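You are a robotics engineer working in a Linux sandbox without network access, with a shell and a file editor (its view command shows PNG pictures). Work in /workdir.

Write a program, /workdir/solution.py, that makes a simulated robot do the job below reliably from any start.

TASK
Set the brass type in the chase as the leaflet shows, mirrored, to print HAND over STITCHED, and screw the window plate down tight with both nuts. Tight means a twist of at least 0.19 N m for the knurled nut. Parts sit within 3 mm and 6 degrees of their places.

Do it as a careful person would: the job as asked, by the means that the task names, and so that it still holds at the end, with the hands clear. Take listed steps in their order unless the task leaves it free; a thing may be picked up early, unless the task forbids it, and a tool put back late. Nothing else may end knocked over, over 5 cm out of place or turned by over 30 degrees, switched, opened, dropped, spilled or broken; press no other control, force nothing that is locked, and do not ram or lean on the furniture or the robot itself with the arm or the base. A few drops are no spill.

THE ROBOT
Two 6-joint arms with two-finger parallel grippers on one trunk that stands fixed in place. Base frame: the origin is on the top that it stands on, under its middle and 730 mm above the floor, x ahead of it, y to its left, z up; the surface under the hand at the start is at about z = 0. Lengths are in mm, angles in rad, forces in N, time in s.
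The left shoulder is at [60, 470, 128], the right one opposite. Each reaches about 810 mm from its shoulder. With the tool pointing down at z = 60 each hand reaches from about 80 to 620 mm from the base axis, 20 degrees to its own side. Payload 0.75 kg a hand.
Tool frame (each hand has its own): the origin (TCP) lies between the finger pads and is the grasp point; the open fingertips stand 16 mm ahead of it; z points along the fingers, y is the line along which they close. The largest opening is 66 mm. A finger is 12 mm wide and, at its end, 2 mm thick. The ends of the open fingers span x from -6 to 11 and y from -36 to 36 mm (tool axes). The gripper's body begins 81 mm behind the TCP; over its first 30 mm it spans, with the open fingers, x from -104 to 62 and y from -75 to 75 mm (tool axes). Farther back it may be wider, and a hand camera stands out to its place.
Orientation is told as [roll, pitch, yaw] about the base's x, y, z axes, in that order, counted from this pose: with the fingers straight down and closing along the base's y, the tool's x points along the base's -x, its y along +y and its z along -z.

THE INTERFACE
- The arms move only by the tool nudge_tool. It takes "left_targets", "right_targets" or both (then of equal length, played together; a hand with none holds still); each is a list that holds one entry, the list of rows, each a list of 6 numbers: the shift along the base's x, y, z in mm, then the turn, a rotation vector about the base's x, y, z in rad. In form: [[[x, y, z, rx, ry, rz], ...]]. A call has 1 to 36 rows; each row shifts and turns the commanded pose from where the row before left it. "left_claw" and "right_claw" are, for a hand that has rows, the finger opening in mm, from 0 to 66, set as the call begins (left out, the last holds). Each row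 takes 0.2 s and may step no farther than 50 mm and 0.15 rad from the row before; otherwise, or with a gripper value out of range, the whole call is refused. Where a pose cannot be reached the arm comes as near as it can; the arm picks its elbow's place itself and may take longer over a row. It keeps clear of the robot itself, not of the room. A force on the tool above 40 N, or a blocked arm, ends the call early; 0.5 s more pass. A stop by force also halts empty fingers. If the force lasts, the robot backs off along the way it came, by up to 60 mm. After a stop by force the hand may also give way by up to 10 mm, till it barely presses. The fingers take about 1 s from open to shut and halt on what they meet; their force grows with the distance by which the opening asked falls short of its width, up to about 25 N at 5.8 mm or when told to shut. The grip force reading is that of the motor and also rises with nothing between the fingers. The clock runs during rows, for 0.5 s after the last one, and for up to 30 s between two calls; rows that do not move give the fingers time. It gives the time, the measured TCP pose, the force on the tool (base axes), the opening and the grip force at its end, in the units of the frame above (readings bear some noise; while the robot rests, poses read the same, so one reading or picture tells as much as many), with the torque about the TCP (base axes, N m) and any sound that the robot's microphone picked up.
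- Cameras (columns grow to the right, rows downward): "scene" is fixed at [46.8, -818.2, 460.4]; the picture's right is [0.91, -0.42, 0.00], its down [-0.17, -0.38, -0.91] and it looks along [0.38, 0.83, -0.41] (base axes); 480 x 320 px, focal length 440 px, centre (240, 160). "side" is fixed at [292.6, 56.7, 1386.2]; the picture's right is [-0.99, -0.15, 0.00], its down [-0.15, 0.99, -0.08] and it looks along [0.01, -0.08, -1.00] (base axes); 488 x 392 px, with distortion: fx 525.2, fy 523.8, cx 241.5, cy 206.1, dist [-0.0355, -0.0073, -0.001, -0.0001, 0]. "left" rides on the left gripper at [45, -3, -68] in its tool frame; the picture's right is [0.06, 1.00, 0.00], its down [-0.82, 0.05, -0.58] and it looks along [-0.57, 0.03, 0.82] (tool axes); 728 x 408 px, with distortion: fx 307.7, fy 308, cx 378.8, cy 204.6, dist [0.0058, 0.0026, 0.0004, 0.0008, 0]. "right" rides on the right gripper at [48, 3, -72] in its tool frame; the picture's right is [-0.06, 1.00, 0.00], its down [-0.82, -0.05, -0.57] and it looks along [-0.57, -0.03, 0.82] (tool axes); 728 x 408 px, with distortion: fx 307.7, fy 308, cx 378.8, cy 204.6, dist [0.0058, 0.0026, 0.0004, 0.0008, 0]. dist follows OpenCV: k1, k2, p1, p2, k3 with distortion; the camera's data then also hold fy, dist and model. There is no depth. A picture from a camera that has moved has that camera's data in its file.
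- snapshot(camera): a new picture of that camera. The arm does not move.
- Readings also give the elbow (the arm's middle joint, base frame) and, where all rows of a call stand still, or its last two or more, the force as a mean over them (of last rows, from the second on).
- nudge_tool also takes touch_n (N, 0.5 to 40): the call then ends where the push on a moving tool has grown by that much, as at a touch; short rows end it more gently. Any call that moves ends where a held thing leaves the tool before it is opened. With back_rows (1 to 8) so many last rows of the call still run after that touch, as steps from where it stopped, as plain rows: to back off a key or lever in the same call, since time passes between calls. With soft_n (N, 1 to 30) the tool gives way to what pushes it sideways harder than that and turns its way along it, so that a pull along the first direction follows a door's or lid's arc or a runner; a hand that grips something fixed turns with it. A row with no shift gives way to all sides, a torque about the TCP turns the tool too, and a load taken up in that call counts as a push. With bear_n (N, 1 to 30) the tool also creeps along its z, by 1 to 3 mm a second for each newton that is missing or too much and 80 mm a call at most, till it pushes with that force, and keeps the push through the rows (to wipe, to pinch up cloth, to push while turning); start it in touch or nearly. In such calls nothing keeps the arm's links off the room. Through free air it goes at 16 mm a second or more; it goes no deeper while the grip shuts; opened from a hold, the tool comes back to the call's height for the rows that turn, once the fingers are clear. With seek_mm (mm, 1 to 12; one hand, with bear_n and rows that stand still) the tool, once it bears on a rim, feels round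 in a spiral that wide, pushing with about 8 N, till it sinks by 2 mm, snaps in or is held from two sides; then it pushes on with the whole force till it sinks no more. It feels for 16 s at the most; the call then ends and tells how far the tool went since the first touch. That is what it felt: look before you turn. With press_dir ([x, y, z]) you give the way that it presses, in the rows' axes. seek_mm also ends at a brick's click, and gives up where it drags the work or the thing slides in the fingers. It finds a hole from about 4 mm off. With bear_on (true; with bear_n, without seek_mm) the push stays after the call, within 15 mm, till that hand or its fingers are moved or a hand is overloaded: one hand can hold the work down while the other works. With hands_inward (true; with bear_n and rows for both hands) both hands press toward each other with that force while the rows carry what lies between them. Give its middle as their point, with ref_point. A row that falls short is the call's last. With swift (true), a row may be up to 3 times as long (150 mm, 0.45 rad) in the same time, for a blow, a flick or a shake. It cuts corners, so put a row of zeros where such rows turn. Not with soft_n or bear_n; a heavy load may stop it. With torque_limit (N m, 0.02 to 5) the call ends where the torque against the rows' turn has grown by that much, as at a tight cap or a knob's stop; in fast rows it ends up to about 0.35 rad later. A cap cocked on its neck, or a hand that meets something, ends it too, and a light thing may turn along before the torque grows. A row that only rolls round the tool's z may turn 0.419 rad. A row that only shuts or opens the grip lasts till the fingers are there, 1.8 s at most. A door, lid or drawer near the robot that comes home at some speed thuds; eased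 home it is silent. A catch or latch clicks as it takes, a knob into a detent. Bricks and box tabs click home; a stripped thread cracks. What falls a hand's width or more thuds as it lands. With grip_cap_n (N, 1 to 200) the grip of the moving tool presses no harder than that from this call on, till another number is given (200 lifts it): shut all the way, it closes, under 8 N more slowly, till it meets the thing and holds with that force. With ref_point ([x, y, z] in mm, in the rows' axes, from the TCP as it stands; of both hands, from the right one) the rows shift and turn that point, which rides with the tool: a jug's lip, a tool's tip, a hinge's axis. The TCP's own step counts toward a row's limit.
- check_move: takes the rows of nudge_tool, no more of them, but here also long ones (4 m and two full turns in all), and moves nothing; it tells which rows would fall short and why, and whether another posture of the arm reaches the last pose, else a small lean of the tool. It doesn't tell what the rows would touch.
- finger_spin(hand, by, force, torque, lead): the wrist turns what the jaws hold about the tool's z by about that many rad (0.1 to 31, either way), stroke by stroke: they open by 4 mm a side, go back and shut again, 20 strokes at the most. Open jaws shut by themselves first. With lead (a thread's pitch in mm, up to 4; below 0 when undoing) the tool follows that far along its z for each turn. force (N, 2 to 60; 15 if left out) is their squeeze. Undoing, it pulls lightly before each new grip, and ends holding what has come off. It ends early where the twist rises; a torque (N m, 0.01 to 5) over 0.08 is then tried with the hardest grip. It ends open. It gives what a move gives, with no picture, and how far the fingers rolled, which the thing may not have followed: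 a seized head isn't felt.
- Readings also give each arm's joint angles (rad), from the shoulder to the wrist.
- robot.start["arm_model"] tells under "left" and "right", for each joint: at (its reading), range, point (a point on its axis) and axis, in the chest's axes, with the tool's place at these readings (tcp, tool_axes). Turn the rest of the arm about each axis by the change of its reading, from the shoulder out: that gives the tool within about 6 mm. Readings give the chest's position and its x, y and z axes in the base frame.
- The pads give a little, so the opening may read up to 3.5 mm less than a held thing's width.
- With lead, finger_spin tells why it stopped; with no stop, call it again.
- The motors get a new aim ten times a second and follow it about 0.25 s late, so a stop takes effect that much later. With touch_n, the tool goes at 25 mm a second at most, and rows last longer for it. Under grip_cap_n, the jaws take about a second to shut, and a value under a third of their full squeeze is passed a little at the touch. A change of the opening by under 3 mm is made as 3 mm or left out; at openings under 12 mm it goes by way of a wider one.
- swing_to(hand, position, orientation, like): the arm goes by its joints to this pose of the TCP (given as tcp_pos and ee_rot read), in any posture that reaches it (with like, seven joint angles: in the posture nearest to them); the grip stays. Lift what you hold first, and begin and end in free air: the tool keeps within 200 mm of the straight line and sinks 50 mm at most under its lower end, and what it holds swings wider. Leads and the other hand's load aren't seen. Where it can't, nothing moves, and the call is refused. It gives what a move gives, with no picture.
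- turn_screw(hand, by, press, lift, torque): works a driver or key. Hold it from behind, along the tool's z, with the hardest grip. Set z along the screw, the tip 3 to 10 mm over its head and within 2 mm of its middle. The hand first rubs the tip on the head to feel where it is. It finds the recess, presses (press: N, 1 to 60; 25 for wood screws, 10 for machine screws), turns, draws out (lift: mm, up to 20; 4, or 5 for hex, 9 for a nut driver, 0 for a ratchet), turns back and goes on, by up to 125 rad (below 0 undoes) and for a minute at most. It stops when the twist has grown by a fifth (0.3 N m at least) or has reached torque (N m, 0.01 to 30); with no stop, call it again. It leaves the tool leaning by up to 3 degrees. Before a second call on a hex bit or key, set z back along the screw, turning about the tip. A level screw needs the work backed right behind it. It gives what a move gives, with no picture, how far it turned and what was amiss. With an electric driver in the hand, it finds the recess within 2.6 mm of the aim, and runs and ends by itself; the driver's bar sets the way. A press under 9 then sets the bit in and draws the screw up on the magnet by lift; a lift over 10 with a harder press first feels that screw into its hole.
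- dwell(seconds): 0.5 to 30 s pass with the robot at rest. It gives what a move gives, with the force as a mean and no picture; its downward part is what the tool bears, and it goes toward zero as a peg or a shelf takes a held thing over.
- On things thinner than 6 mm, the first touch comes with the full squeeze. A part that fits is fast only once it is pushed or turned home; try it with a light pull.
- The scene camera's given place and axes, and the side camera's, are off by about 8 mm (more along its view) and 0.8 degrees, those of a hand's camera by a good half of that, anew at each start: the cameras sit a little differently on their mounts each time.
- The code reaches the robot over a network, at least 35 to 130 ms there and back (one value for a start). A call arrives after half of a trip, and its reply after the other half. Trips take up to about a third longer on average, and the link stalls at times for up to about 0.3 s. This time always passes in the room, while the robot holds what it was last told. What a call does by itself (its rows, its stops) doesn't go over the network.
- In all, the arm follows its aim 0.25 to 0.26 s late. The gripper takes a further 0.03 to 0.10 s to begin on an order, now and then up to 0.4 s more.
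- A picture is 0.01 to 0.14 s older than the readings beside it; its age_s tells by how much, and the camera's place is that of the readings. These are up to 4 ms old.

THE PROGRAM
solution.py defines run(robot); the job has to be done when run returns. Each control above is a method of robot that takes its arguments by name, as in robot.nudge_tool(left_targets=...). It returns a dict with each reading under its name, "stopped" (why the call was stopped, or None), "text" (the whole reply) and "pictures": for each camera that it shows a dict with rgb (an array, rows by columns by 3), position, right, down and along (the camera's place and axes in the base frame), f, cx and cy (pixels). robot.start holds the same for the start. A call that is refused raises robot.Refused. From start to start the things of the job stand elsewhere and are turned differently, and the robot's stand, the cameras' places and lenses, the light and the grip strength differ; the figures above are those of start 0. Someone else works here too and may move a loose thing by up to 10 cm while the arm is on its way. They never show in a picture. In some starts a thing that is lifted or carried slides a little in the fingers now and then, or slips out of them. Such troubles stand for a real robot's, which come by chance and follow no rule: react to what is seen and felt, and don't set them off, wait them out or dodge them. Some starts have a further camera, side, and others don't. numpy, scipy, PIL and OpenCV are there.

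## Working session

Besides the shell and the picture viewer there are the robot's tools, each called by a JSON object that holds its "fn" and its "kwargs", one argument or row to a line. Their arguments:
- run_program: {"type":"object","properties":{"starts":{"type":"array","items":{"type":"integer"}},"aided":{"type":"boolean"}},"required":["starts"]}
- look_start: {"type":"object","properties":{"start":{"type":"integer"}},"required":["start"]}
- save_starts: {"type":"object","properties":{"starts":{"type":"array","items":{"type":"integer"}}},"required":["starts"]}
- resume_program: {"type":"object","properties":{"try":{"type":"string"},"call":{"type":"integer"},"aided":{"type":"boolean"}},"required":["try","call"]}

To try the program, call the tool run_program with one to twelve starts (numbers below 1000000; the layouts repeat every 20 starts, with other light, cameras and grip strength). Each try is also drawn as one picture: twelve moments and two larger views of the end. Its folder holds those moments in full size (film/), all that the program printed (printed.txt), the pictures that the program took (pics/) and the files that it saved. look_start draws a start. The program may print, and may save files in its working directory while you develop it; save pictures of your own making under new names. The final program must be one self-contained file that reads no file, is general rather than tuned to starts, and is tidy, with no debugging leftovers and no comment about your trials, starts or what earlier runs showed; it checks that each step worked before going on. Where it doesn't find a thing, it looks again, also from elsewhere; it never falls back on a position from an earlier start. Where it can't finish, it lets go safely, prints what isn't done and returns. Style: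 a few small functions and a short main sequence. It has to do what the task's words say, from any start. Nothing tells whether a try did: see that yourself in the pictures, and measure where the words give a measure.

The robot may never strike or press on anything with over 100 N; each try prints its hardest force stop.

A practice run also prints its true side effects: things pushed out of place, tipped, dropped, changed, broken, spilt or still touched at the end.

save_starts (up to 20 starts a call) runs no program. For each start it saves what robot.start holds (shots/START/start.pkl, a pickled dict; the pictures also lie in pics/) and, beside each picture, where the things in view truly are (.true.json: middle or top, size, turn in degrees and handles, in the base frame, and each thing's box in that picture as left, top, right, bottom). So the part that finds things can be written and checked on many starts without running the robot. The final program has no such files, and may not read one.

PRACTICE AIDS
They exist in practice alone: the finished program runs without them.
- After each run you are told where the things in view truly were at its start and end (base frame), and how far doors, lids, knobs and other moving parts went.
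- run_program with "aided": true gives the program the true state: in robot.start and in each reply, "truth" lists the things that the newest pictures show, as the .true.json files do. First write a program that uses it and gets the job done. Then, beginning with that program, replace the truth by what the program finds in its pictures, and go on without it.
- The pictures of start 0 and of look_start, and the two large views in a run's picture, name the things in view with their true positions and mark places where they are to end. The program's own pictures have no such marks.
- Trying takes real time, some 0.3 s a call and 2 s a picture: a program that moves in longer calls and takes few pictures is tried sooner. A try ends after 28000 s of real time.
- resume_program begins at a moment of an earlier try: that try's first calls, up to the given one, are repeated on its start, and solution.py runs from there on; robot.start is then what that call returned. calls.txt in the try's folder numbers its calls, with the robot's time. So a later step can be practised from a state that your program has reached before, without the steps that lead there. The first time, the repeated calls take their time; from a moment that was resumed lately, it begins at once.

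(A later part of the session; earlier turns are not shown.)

```bash
cd /workdir && ls && wc -l src/*.py
```

```text
Ms.pkl
__pycache__
b1.py
b2.py
b3.py
base0.py
base1.py
build.sh
crop.py
dev.py
e1.py
e2.py
f1.py
f2.py
fg.npy
fing.pkl
g1.py
g2.py
gl1.py
gl2.py
kin.py
log.py
m1.py
m2.py
m3.py
m4.py
mask1.npy
mont.py
p1.py
pics
r1.py
r2.py
runs
sheet.py
shots
solution.py
src
src_old
start0
t1.py
t2.py
t3.py
t4.py
t5.py
t6.py
t7.py
t8.py
tab.py
v1.py
v2.py
v3.py
view
vis0.py
   80 src/a_geom.py
   76 src/b_shapes.py
  104 src/c_parts.py
  151 src/d_view.py
  165 src/e_find.py
  160 src/f_arm.py
  128 src/g_bench.py
  159 src/h_plan.py
  153 src/i_move.py
   60 src/j_set.py
   39 src/w_main.py
 1275 total
```

```bash
cd /workdir && cat src/a_geom.py src/b_shapes.py src/c_parts.py
```

```text
from collections import namedtuple

import cv2
import numpy as np
from scipy.spatial.transform import Rotation

PI = np.pi
X, Y, Z = np.eye(3)
HANDS = ("left", "right")
Thing = namedtuple("Thing", "name pose quality view", defaults=(0, None))


class Trouble(Exception):
    """A step did not go as it should."""


# ---------------------------------------------------------------- geometry

def rot(vector):
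    return cv2.Rodrigues(np.asarray(vector, float))[0]


def rotvec(matrix):
    return Rotation.from_matrix(matrix[:3, :3]).as_rotvec()


def frame(axes=np.eye(3), origin=(0, 0, 0)):
    pose = np.eye(4)
    pose[:3, :3], pose[:3, 3] = axes, origin
    return pose


def shift(x=0.0, y=0.0, z=0.0):
    return frame(origin=(x, y, z))


def turn(vector):
    return frame(rot(vector))


def inv(pose):
    return frame(pose[:3, :3].T, -pose[:3, :3].T @ pose[:3, 3])


def apply(pose, points):
    return np.asarray(points, float) @ pose[:3, :3].T + pose[:3, 3]


def moved(pose, step):
    """The pose shifted by step[:3] and turned by step[3:] about its origin, in base axes."""
    return frame(rot(step[3:]) @ pose[:3, :3], pose[:3, 3] + step[:3])


def between(a, b):
    """The step that takes pose a to pose b."""
    return np.r_[b[:3, 3] - a[:3, 3], rotvec(b[:3, :3] @ a[:3, :3].T)]


def norm(vector):
    return np.linalg.norm(vector, axis=-1)


def unit(vector):
    return vector / np.maximum(norm(vector), 1e-9)[..., None]


def heading(pose):
    return np.arctan2(pose[1, 0], pose[0, 0])


def wrap(angle, period=2 * PI):
    return (angle + period / 2) % period - period / 2


def upright(x, y, z, yaw):
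    return frame(rot(Z * yaw), (x, y, z))


def grid(*axes):
    return np.stack(np.meshgrid(*axes, indexing="ij"), -1).reshape(-1, len(axes))


# ---------------------------------------------------------------- shapes

# An edge between two materials shows in the first colour channel in which their levels differ.
CHANNELS = np.array([[.4, -1.1, .2], [.5, .5, -1], [1, -.5, -.5], [-1.5, 2, -.5], [.33, .33, .33]])
DARK, GOLD, RED, GREEN, LIGHT = range(5)
GROUND, BRASS, GILT, INK, STEEL, PIT, ALLOY, BLACK = range(8)
LEVELS = np.array([[0, 0, 0, 1, 1], [0, 1, 0, 0, 0], [0, 1, 0, 0, 1], [0, 0, 0, 0, 1],
                   [0, 0, 0, 0, 1], [0, 0, 0, 0, 0], [0, 0, 0, 0, 2], [1, 0, 0, 0, 0]])


def box(x0, x1, y0, y1):
    return np.array([[x0, y0], [x1, y0], [x1, y1], [x0, y1]], float)


def circle(radius, x=0.0, corners=20):
    angle = np.arange(corners) * 2 * PI / corners
    return np.c_[x + radius * np.cos(angle), radius * np.sin(angle)]


def along(a, b, step):
    """Points on a segment, clear of its ends, each with the segment's direction."""
    length = norm(b - a)
    count = max(1, int(length / step))
    share = (np.arange(count) + 0.5) / count
    return np.c_[a + share[:, None] * (b - a), np.tile((b - a) / length, (count, 1))]


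def outline(polygon, z, step):
    ring = np.c_[polygon, np.full(len(polygon), z)]
    return np.vstack([along(a, b, step) for a, b in zip(ring, np.roll(ring, -1, 0))])


class Shape:
    """Upright prisms (polygon, bottom, top, top material, side material) and marks on level faces."""

    def __init__(self, prisms, step):
        self.parts, edges = [], [np.zeros((0, 6))]
        for polygon, low, high, top, side in prisms:
            sides = np.c_[unit(np.roll(polygon, -1, 0) - polygon) @ [[0, -1], [1, 0]], np.zeros(len(polygon))]
            offsets = np.r_[(sides[:, :2] * polygon).sum(1), high, -low]
            middle = np.r_[polygon.mean(0), (low + high) / 2]
            radius = np.hypot(norm(polygon - middle[:2]).max(), (high - low) / 2)
            self.parts.append((middle, radius, np.vstack([sides, Z, -Z]), offsets, np.r_[[side] * len(sides), top, side]))
            edges += [outline(polygon, low, step), outline(polygon, high, step)]
            edges += [along(np.r_[p, low], np.r_[p, high], step) for p in polygon]
        self.edges, self.marks = np.vstack(edges), np.zeros((0, 8))

    def mark(self, points, channel, facing=1):
        """Add an outline on a face that looks up or down. Seen from outside, the channel is higher on its left."""
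        self.marks = np.vstack([self.marks, np.c_[points, np.tile([channel, facing], (len(points), 1))]])
        return self

    def add(self, other, offset):
        self.parts += [(middle + offset, radius, normals, offsets + normals @ offset, materials)
                       for middle, radius, normals, offsets, materials in other.parts]
        self.edges = np.vstack([self.edges, other.edges[::2] + np.r_[offset, 0, 0, 0]])
        self.marks = np.vstack([self.marks, other.marks[::2] + np.r_[offset, 0, 0, 0, 0, 0]])


def cast(eye, rays, bodies):
    """Distance to the first surface along each ray, and its material."""
    depth, material = np.full(len(rays), 1e4), np.full(len(rays), GROUND)
    for shape, pose in bodies:
        start, local = apply(inv(pose), eye), rays @ pose[:3, :3]
        for middle, radius, normals, offsets, materials in shape.parts:
            near = np.flatnonzero((local @ (middle - start)) ** 2 > norm(middle - start) ** 2 - radius ** 2)
            slope = local[near] @ normals.T
            reach = (offsets - normals @ start) / np.where(abs(slope) < 1e-9, 1e-9, slope)
            entries = np.where(slope < -1e-9, reach, -1e9)
            face, entry = entries.argmax(1), entries.max(1)
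            hit = (entry < np.where(slope >= -1e-9, reach, 1e9).min(1)) & (entry > 0) & (entry < depth[near])
            lit = np.where((materials == BRASS) & (normals @ pose[2, :3] > 0.85), GILT, materials)
            depth[near[hit]], material[near[hit]] = entry[hit], lit[face[hit]]
    return depth, material


# ---------------------------------------------------------------- the parts

# Outlines of the mirrored faces in tenths of a millimetre: x y x y ..., holes after a bar.
GLYPHS = {
    "A": "-56 -53 -33 -53 -19 -25 19 -25 33 -53 56 -53 10 53 -9 53|-10 -5 0 17 11 -5",
    "C": "-51 -43 -32 -51 -10 -53 15 -49 35 -37 48 -19 52 0 47 21 35 36 15 49 -10 53 -32 51 -51 43 -51 21 -31 "
         "30 -12 33 7 30 22 18 28 0 22 -18 7 -30 -12 -33 -31 -30 -51 -21",
    "D": "54 -53 54 53 5 53 -19 48 -38 35 -50 18 -54 0 -50 -19 -38 -36 -19 -48 5 -53|"
         "30 -33 5 -33 -15 -27 -26 -15 -30 0 -26 15 -15 27 5 33 30 33",
    "E": "34 -53 34 53 -33 53 -33 33 11 33 11 10 -32 10 -32 -10 11 -10 11 -33 -34 -33 -34 -53",
    "H": "50 -53 50 53 26 53 26 11 -26 11 -26 53 -50 53 -50 -53 -26 -53 -26 -11 26 -11 26 -53",
    "I": "12 -53 12 53 -12 53 -12 -53",
    "N": "54 -53 54 53 33 53 -32 -15 -32 53 -54 53 -54 -53 -33 -53 32 15 32 -53",
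    "S": "32 -43 32 -18 16 -30 3 -33 -7 -32 -11 -24 -6 -15 26 6 33 24 28 39 16 49 0 53 -14 51 -30 44 -30 21 "
         "-13 31 -2 33 7 31 10 24 5 16 -25 -3 -33 -24 -28 -41 -15 -50 0 -53 15 -51",
    "T": "12 -53 12 33 49 33 49 53 -49 53 -49 33 -12 33 -12 -53",
    "*": "0 -53 53 0 0 53 -53 0",
    "_": "",
}
GLYPHS = {name: [np.array(ring.split(), float).reshape(-1, 2) / 10 for ring in text.split("|") if ring]
          for name, text in GLYPHS.items()}
BLANK, UNREAD, NUT, PLATE = "_", "?", "nut", "plate"
HALF_WAY_ROUND = [*"HINS*", BLANK, UNREAD, PLATE]
TYPE = "_*HAND*_" + "STITCHED"  # the far row, then the near one, each from right to left
STUD, FACE = 99.0, 23.3
FOOT, BODY = box(-7.2, 7.2, -9.6, 9.6), box(-7.2, 7.2, -6.8, 6.8)


def body_top(name):
    return 18.3 if name == BLANK else 21.3


def block_shape(name):
    """A type block: x along the row, y across it, the origin under the foot."""
    shape = Shape([(FOOT, 0, 4.8, BRASS, BRASS), (BODY, 4.8, body_top(name), BRASS if name == BLANK else INK, BRASS)], 1.2)
    for ring in GLYPHS.get(name, []):
        shape.mark(outline(ring, FACE, 1.2), LIGHT)
    return shape


def slot(index):
    """Where a block of the type belongs in the chase."""
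    return shift(52.5 - 15 * (index % 8), 17.75 if index < 8 else -17.75, -5)


def chase_shape(count):
    """The chase with so many blocks: x to the right, y away from the red stripe, the origin amid its top."""
    walls = [box(-117.5, -60.7, -38, 38), box(60.7, 117.5, -38, 38), box(-60.7, 60.7, -38, -28.4),
             box(-60.7, 60.7, -7.1, 7.1), box(-60.7, 60.7, 28.4, 38)]
    prisms = [(wall, -5, 0, STEEL, PIT) for wall in walls] + [(box(-117.5, 117.5, -38, 38), -15, -5, PIT, PIT)]
    shape = Shape(prisms, 2.0).mark(outline(box(-50, 50, -36.2, -31.9), 0.1, 2.0), RED)
    for index, name in enumerate(TYPE[:count]):
        shape.add(SHAPES[name], slot(index)[:3, 3])
    return shape


def plate_shape():
    """The window plate, with the axes of the chase and the origin in the middle of its underside."""
    bars = [box(-113, -60.6, -28.8, 28.8), box(60.6, 113, -28.8, 28.8), box(-60.6, 60.6, -28.8, -25.4),
            box(-60.6, 60.6, -10.2, 10.2), box(-60.6, 60.6, 25.4, 28.8)]
    shape = Shape([(bar, 0, 3, ALLOY, GROUND) for bar in bars], 2.0)
    for x in (-STUD, STUD):
        shape.mark(outline(circle(3.65, x)[::-1], 3, 1.0), LIGHT)
    return shape


def nut_shape():
    """A knurled nut, the origin in its middle."""
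    shape = Shape([(circle(13, corners=32), -4.5, 4.5, BLACK, BLACK)], 1.2)
    return shape.mark(outline(circle(3.5)[::-1], 4.5, 1), LIGHT).mark(outline(circle(3.5), -4.5, 1), LIGHT, -1)


def finger_shape(opening):
    """The edges of the two fingers in the hand's frame."""
    shape = Shape([], 1.0)
    for side in (-1, 1):
        outer, tip, heel, inner = finger_corners(opening, side)
        for a, b in ((outer, tip), (tip, heel), (heel, inner)):
            shape.mark(along(b, a, 1.5) if side > 0 else along(a, b, 1.5), LIGHT)
    return shape


def finger_corners(opening, side):
    """A finger's outline as the hand's camera sees it."""
    return np.array([[-12.2, 9.9, 2.8], [-8.9, 0.1, -16], [1.3, -0.1, -15.45], [12.4, 3.0, 14.5]]) * [1, side, 1] \
        + Y * side * opening / 2


SHAPES = {**{name: block_shape(name) for name in [*GLYPHS, UNREAD]}, NUT: nut_shape(), PLATE: plate_shape()}
CHASES = [chase_shape(count) for count in range(len(TYPE) + 1)]


def corners(thing):
    return apply(thing.pose, SHAPES[thing.name].edges[:, :3])


def middle_of(thing):
    return apply(thing.pose, Z * {NUT: 0, PLATE: 1.5}.get(thing.name, 10))


def stands(thing):
    return thing.pose[2, 2] > 0.92
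```

```bash
cd /workdir && cat src/d_view.py src/e_find.py
```

```text
# ---------------------------------------------------------------- pictures

def sample(image, pixels):
    flat = np.asarray(pixels, np.float32).reshape(-1, 2)
    rows = np.zeros((-(-len(flat) // 1024) * 1024 or 1024, 2), np.float32)
    rows[:len(flat)] = flat
    values = cv2.remap(image, rows.reshape(-1, 1024, 2), None, cv2.INTER_LINEAR, borderMode=cv2.BORDER_REPLICATE)
    return values.reshape(len(rows), -1)[:len(flat)].reshape(np.shape(pixels)[:-1] + image.shape[2:])


def camera_pose(picture):
    axes = np.array([picture["right"], picture["down"], picture["along"]]).T
    return frame(rot(rotvec(axes)), picture["position"])


class View:
    """A hand camera's picture, undistorted and colour balanced, with the poses of the camera and the hand."""

    def __init__(self, picture, hand, mount):
        self.focal = np.array([picture["f"], picture.get("fy", picture["f"])])
        self.centre = np.array([picture["cx"], picture["cy"]])
        matrix = np.r_[np.c_[np.diag(self.focal), self.centre], [Z]]
        rgb = cv2.undistort(picture["rgb"], matrix, np.asarray(picture.get("dist", np.zeros(5)), float))
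        rgb = cv2.GaussianBlur(rgb.astype(np.float32), (0, 0), 0.6)
        few = rgb[8:-8:4, 8:-8:4].reshape(-1, 3)
        tint = few / (few.mean(1, keepdims=True) + 1)
        grey = few[(abs(tint[:, 1] - tint[:, ::2].mean(1)) < 0.08) & (abs(tint[:, 0] - tint[:, 2]) < 0.3)].mean(0)
        self.rgb = rgb * np.float32(grey.mean() / grey * 100 / np.median(rgb[8:110:4, 8:-8:4].mean(2)))
        self.size = np.array(rgb.shape[1::-1])
        self.hidden = np.zeros(rgb.shape[:2], np.uint8)
        self.hand, self.pose = hand, hand @ mount

    def hide_fingers(self, opening):
        for side in (-1, 1):
            outer, tip, heel, inner = finger_corners(opening, side)
            ring = self.project(apply(self.hand, [outer + Y * side * 300, outer, tip, heel, 2.3 * inner - 1.3 * heel]))
            self.hide(np.vstack([ring, [ring[-1, 0], 2000], [ring[0, 0], 2000]]))
        return self

    def hide(self, ring):
        ring = ring.round().astype(np.int32)
        cv2.polylines(cv2.fillPoly(self.hidden, [ring], 1), [ring], True, 1, 5)

    def silhouette(self, thing):
        return cv2.convexHull(self.project(corners(thing)).astype(np.float32))[:, 0]

    @property
    def eye(self):
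        return self.pose[:3, 3]

    def project(self, points):
        local = apply(inv(self.pose), points)
        return local[..., :2] / np.maximum(local[..., 2:], 1) * self.focal + self.centre

    def rays(self, pixels):
        flat = (np.asarray(pixels, float) - self.centre) / self.focal
        return unit(np.concatenate([flat, np.ones_like(flat[..., :1])], -1) @ self.pose[:3, :3].T)

    def on_level(self, pixels, z):
        rays = self.rays(pixels)
        return self.eye + rays * (z - self.eye[2]) / np.minimum(rays[..., 2:], -0.05)

    def shows(self, pixels):
        inside = ((pixels > (9, 6)) & (pixels < self.size - 9)).all(-1)
        return inside & (sample(self.hidden, pixels) == 0)

    def mat(self, points):
        """For each point: 1 where the green mat shows, -1 where something else does, 0 where nothing does."""
        pixels = self.project(points)
        colour = sample(self.rgb, pixels)
        return np.where(colour[..., 1] > 1.2 * colour[..., 0], 1, -1) * self.shows(pixels)


def expected_edges(view, shape, pose, others, hidden_too=False):
    """The shape's points that should show as edges, with the picture's normal and colour channel for each."""
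    local = np.vstack([np.pad(shape.edges, ((0, 0), (0, 2))), shape.marks])
    if not hidden_too:
        local = local[view.shows(view.project(apply(pose, local[:, :3])))]
    points, ways, facing = apply(pose, local[:, :3]), local[:, 3:6] @ pose[:3, :3].T, local[:, 7]
    pixels, distance = view.project(points), norm(points - view.eye)
    normals = unit(view.project(points + 0.2 * ways) - pixels) @ [[0, -1], [1, 0]]
    rays = view.rays(np.vstack([pixels + 0.7 * normals, pixels - 0.7 * normals, pixels]))
    depth, material = (a.reshape(3, -1) for a in cast(view.eye, rays, [(shape, pose), *others]))
    contrast = LEVELS[material[0]] - LEVELS[material[1]]
    channel = (contrast != 0).argmax(1)
    sign = np.sign(contrast[np.arange(len(points)), channel]) * (abs(depth[:2] - distance).min(0) < 4)
    sign = np.where(facing, facing * ((view.eye - points) @ pose[:3, 2]) > 0.25 * distance, sign)
    keep = (sign != 0) & (depth[2] > distance - 0.3)
    return local[keep, :3], (normals * sign[:, None])[keep], np.where(facing, local[:, 6], channel)[keep].astype(int)


def find_edges(view, pixels, normals, channel, span):
    """Offset along each normal of the clearest step in colour within the span, and whether it is one."""
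    offsets = np.arange(-span - 1, span + 1.01, 0.5)
    sideways = normals @ [[0, 1], [-1, 0]]
    spots = pixels[:, None] + normals[:, None] * offsets[:, None]
    colour = np.mean([sample(view.rgb, spots + s * sideways[:, None]) for s in (-1.5, 0, 1.5)], 0)
    profile = np.einsum("nkc,nc->nk", colour, CHANNELS[channel])
    rise, middles = profile[:, 3:] - profile[:, :-3], (offsets[3:] + offsets[:-3]) / 2
    best = np.clip((rise * (1 - 0.4 * (middles / (span + 1)) ** 2)).argmax(1), 1, len(middles) - 2)
    a, b, c = (rise[np.arange(len(best)), best + k] for k in (-1, 0, 1))
    offset = middles[best] + 0.25 * np.clip((a - c) / np.minimum(a - 2 * b + c, -1e-6), -2, 2)
    strong = b > 3 + 0.04 * colour.mean((1, 2))
    return offset, strong & view.shows(pixels + normals * offset[:, None])


def fit(view, shape, guess, spread, others=(), spans=(5, 3, 2, 2), axes=np.eye(3)):
    """Move the shape onto its edges in the picture. The spread is that of the guess, along and about the axes.

    Returns the pose, the share of the expected edge points that were found, and their number.
    """
    pose, stiffness = guess, np.kron(np.eye(2), axes) / spread @ (np.kron(np.eye(2), axes) / spread).T
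    for span in spans:
        local, normals, channel = expected_edges(view, shape, pose, others)
        if len(local) < 12:
            return pose, 0.0, 0
        pixels = view.project(apply(pose, local))
        offset, valid = find_edges(view, pixels, normals, channel, span)
        targets = pixels + normals * offset[:, None]
        for scale in (span / 2, span / 4, span / 5):
            points = apply(pose, local)
            pixels = view.project(points)
            error = ((targets - pixels) * normals).sum(1)
            slope = np.stack([((view.project(points + 0.1 * a) - pixels) * normals).sum(1) for a in (X, Y, Z)], 1) * 10
            jacobian = np.c_[slope, np.cross(points - pose[:3, 3], slope)]
            weighted = jacobian.T * (valid / (1 + (error / scale) ** 2) / max(1, scale) ** 2)
            pull = weighted @ error + stiffness @ between(pose, guess)
            pose = moved(pose, np.linalg.solve(weighted @ jacobian + stiffness, pull))
    found = valid & (abs(error) < 0.8)
    return pose, found.mean(), found.sum()


def search(view, shape, guess, reach, step, turns=(0,), others=()):
    """The pose, within reach of the guess along the base's axes and at one of the turns, with the best edges."""
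    local, normals, channel = expected_edges(view, shape, guess, others, hidden_too=True)
    shifts = grid(*[np.linspace(-r, r, 2 * round(r / step) + 1) for r in reach])
    near = view.shows(view.project(apply(guess, local) + grid(*[[-r, r] for r in reach])[:, None])).any(0)
    groups = [np.flatnonzero(near & (np.arctan2(*normals.T) % PI // (PI / 6) == k)) for k in range(6)]
    some = np.concatenate([group[::len(group) // 60 + 1] for group in groups])
    blur = 0.5 * step * view.focal[0] / norm(guess[:3, 3] - view.eye)
    colours, best = cv2.GaussianBlur(view.rgb, (0, 0), blur), (0, guess)
    for angle in turns if len(some) else ():
        pose = moved(guess, np.r_[0, 0, 0, 0, 0, angle])
        pixels = view.project(apply(pose, local[some]) + shifts[:, None])
        rise = sample(colours, pixels + 1.3 * blur * normals[some]) - sample(colours, pixels - 1.3 * blur * normals[some])
        score = (np.clip((rise * CHANNELS[channel[some]]).sum(-1), -6, 12) * view.shows(pixels)).sum(1)
        if score.max() > best[0]:
            best = score.max(), shift(*shifts[score.argmax()]) @ pose
    return best[1]


# ---------------------------------------------------------------- finding things

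LOOSE = np.array([10, 10, 10, 0.05, 0.05, 0.15])


def find_mount(view, opening):
    """The camera's true pose in the hand's frame, from the fingers in its picture, and how well they fit."""
    shape = finger_shape(opening)
    local, normals, _ = expected_edges(view, shape, view.hand, [])
    shifts = grid(np.arange(-16, 17.0), np.arange(-12, 13.0), np.arange(-21, 22, 1.5))
    pixels = view.project(apply(view.hand, local + shifts[:, None]))
    light = cv2.GaussianBlur(np.log(view.rgb.mean(2) + 10), (0, 0), 1.5)
    score = np.minimum(sample(light, pixels + 3 * normals) - sample(light, pixels - 3 * normals), 0.5).mean(1)
    guess = view.hand @ shift(*shifts[score.argmax()])
    hand, share, _ = fit(view, shape, guess, [5, 5, 5, 0.003, 0.003, 0.003], spans=(6, 4, 2, 2))
    return inv(hand) @ view.pose, share


def resting_faces():
    """Each way that a block can rest: its name, the outline of the bright face on top, and its pose under that."""
    faces = [(name, rings, shift(z=-FACE)) for name, rings in GLYPHS.items() if rings]
    faces.append((BLANK, [BODY], shift(z=-body_top(BLANK))))
    for name in (UNREAD, BLANK):
        top = body_top(name)
        half = np.array([[0, 9.6], [4.8, 9.6], [4.8, 6.8], [top, 6.8]]) - (10, 0)
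        faces.append((name, [np.vstack([half * (1, -1), half[::-1]])], shift(-10, 0, -7.2) @ turn(Y * PI / 2)))
        droop = turn(X * (PI / 2 + np.arctan(2.8 / (top - 4.8))))
        faces.append((name, [box(-7.2, 7.2, -top / 2, top / 2)], droop @ shift(0, -7.4, -top / 2)))
    return faces + [(UNREAD, [FOOT], turn(X * PI))]


def face_templates():
    """Small pictures, a pixel to the millimetre, of each face at each turn, and the area in which each counts."""
    poses, pictures, areas = [], [], []
    for name, rings, pose in resting_faces():
        for angle in np.arange(36) * PI / 18:
            corners = [((ring @ rot(Z * angle)[:2, :2].T + 15) * 4 * 16 + 24).round().astype(np.int32) for ring in rings]
            face = cv2.fillPoly(np.zeros((124, 124), np.uint8), corners, 255, cv2.LINE_8, 4)
            area = cv2.dilate(face, cv2.getStructuringElement(cv2.MORPH_ELLIPSE, (23, 23)))
            poses.append((name, turn(Z * angle) @ pose))
            pictures.append(cv2.resize(cv2.GaussianBlur(face, (0, 0), 1.5), (31, 31), interpolation=cv2.INTER_AREA))
            areas.append(cv2.resize(area, (31, 31), interpolation=cv2.INTER_AREA) > 127)
    pictures, areas = (np.reshape(a, (len(poses), -1)).astype(np.float32) for a in (pictures, areas))
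    pictures -= (pictures * areas).sum(1, keepdims=True) / areas.sum(1, keepdims=True)
    return poses, unit(pictures * areas), areas


FACE_POSES, FACE_PICTURES, FACE_AREAS = face_templates()


def brass_spots(view):
    """The picture's brightness in brass, and the middles of the bright patches."""
    red, blue = view.rgb[..., 0], view.rgb[..., 2]
    brass = np.maximum(red - blue, 0) * red / 150
    peaks = cv2.dilate(brass, np.ones((17, 17), np.uint8))
    bright = (brass > 0.55 * peaks) & (peaks > 25) & (blue < 0.85 * red) & (view.hidden == 0)
    _, _, stats, middles = cv2.connectedComponentsWithStats(bright.astype(np.uint8))
    ground = view.on_level(middles, 30)
    distance = norm(ground - view.eye)
    slant = (ground - view.eye) @ view.pose[:3, 2] / distance
    area = stats[:, 4] * distance ** 3 * slant ** 3 / view.focal.prod() / (view.eye[2] - 30)
    keep = (area > 15) & (area < 750) & (distance < 1.7 * (view.eye[2] - 30))
    return brass, middles[keep][np.argsort(-area[keep])]


def block_guesses(view, brass, spot):
    """Names and poses of the blocks whose top face looks most like the patch, best first."""
    offsets, guesses = grid(np.arange(-3, 4.0), np.arange(-3, 4.0))[:, ::-1], []
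    for level in (17, 30, 43):
        middle = view.on_level(spot, level)
        patch = sample(brass, view.project(middle + grid(np.arange(-18, 19), np.arange(-18, 19), [0])[:, [1, 0, 2]]))
        windows = np.lib.stride_tricks.sliding_window_view(np.sqrt(patch + 5).reshape(37, 37), (31, 31)).reshape(49, -1)
        spread = windows ** 2 @ FACE_AREAS.T - (windows @ FACE_AREAS.T) ** 2 / FACE_AREAS.sum(1)
        match = windows @ FACE_PICTURES.T / np.sqrt(np.maximum(spread, 1))
        for k in np.argsort(-match.max(0))[:24]:
            name, pose = FACE_POSES[k]
            guesses.append((match[:, k].max(), name, shift(*middle + np.r_[offsets[match[:, k].argmax()], 0]) @ pose))
    guesses.sort(key=lambda guess: -guess[0])
    chosen = []
    for match, name, pose in guesses:
        if match > max(0.6, guesses[0][0] - 0.15) and not any(name == n and alike(name, pose, p) for _, n, p in chosen):
            chosen.append((match, name, pose))
    return chosen[:5]


def alike(name, a, b):
    """Whether a block is turned about the same way in both poses."""
    along_row = a[:3, 0] @ b[:3, 0]
    return a[:3, 2] @ b[:3, 2] > 0.8 and (abs(along_row) if name in HALF_WAY_ROUND else along_row) > 0.8


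def find_blocks(view, wanted):
    """The blocks in the picture, as far as wanted says so of their places."""
    brass, spots = brass_spots(view)
    found = []
    for spot in spots:
        known = cast(view.eye, view.rays([spot]), [(SHAPES[thing.name], thing.pose) for thing in found])[1][0]
        if known == GROUND and wanted(view.on_level(spot, 30)):
            results = []
            for match, name, guess in block_guesses(view, brass, spot):
                pose, share, count = fit(view, SHAPES[name], guess, LOOSE)
                if share > 0.55 and count > 40:
                    results.append(Thing(name, pose, (share + match) / 2, view))
            found += sorted(results, key=lambda thing: -thing.quality)[:1]
    return found


def dark_spots(view):
    """Which pixels belong to small black things, and the middles of those patches."""
    scale = view.focal[0] / (view.eye[2] - 10)
    dark = cv2.GaussianBlur(view.rgb @ CHANNELS[DARK].astype(np.float32), (0, 0), 1)
    around = cv2.morphologyEx(dark, cv2.MORPH_OPEN, np.ones((int(45 * scale),) * 2, np.uint8))
    red, green, blue = cv2.split(cv2.GaussianBlur(view.rgb, (0, 0), 1))
    black = ((dark > 0.6 * around) & (around < -20) & (red < 1.3 * blue + 4) & (green < 1.2 * red + 4)).astype(np.float32)
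    density = cv2.GaussianBlur(black * (view.hidden == 0), (0, 0), 7 * scale)
    peaks = (density > 0.3) & (density == cv2.dilate(density, np.ones((int(25 * scale),) * 2, np.uint8)))
    return black, cv2.connectedComponentsWithStats(peaks.astype(np.uint8))[3][1:]


def find_nuts(view, wanted):
    """The nuts in the picture, flat, leaning or on edge: black within their outline and not beyond it."""
    black, spots = dark_spots(view)
    found = []
    for middle in filter(wanted, view.on_level(spots, 15)):
        results = []
        for yaw, tilt in [(0, 0), *grid(np.arange(6) * PI / 3, [0.8]), *grid(np.arange(6) * PI / 6, [PI / 2])]:
            guess = upright(*middle, yaw) @ turn(Y * tilt)
            pose, share, _ = fit(view, SHAPES[NUT], guess, [15, 15, 15, .2, .2, .2], spans=(6, 3, 2))
            nut = Thing(NUT, pose @ turn(X * PI * (pose[2, 2] < 0)))
            ring = view.silhouette(nut)
            inside, outside = (ring.mean(0) + scale * (ring - ring.mean(0)) for scale in (0.8, 1.25))
            quality = (share + sample(black, inside).mean() + 1 - sample(black, outside).mean()) / 3
            if quality > 0.85 and share > 0.65 and view.shows(outside).mean() > 0.9 and -40 < pose[2, 3] < 70:
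                results.append(nut._replace(quality=quality + 0.03 * stands(nut), view=view))
        found += sorted(results, key=lambda thing: -thing.quality)[:1]
    return found


def find_flat(views, shape):
    """The chase or the plate, by its outline against the mat: its pose and how well it fits."""
    spots = grid(np.arange(-140, 141, 2), np.arange(-140, 141, 2), [-5000])
    solid = np.float32(cast(Z * 5000, unit(spots), [(shape, np.eye(4))])[1] != GROUND).reshape(141, 141)
    rim = cv2.dilate(solid, np.ones((11, 11), np.uint8)) - solid
    pattern = rim / rim.sum() - solid / solid.sum()
    turned = {angle: cv2.warpAffine(pattern, cv2.getRotationMatrix2D((70, 70), np.degrees(angle), 1), (141, 141))
              for angle in np.arange(45) * PI / 45}
    table, guesses = grid(np.arange(-40, 700, 2), np.arange(-500, 500, 2), [30]).reshape(370, 500, 3), []
    for view in views:
        mat = view.mat(table).astype(np.float32)
        for angle, pattern in turned.items():
            _, score, _, (column, row) = cv2.minMaxLoc(cv2.matchTemplate(mat, pattern, cv2.TM_CCORR))
            guesses.append((score, view, upright(*table[row + 70, column + 70], angle)))
    guesses.sort(key=lambda guess: -guess[0])
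    results = [locate(view, shape, guess @ turn(Z * half), 12) for _, view, guess in guesses[:4] for half in (0, PI)]
    return max(results, key=lambda result: result[1] * result[2])[:2]


def locate(view, shape, guess, reach, others=()):
    """Fit a long, level shape that lies within reach of the guess."""
    if reach > 2:
        step = min(3, reach / 4)
        guess = search(view, shape, guess, (reach, reach, min(reach, 12)), step, np.r_[-1, 0, 1] * step / 70, others)
    return fit(view, shape, guess, [reach] * 3 + [.01 + reach / 500] * 3, others, (6, 4, 3, 2, 2)[-3 - 2 * (reach > 2):])
```

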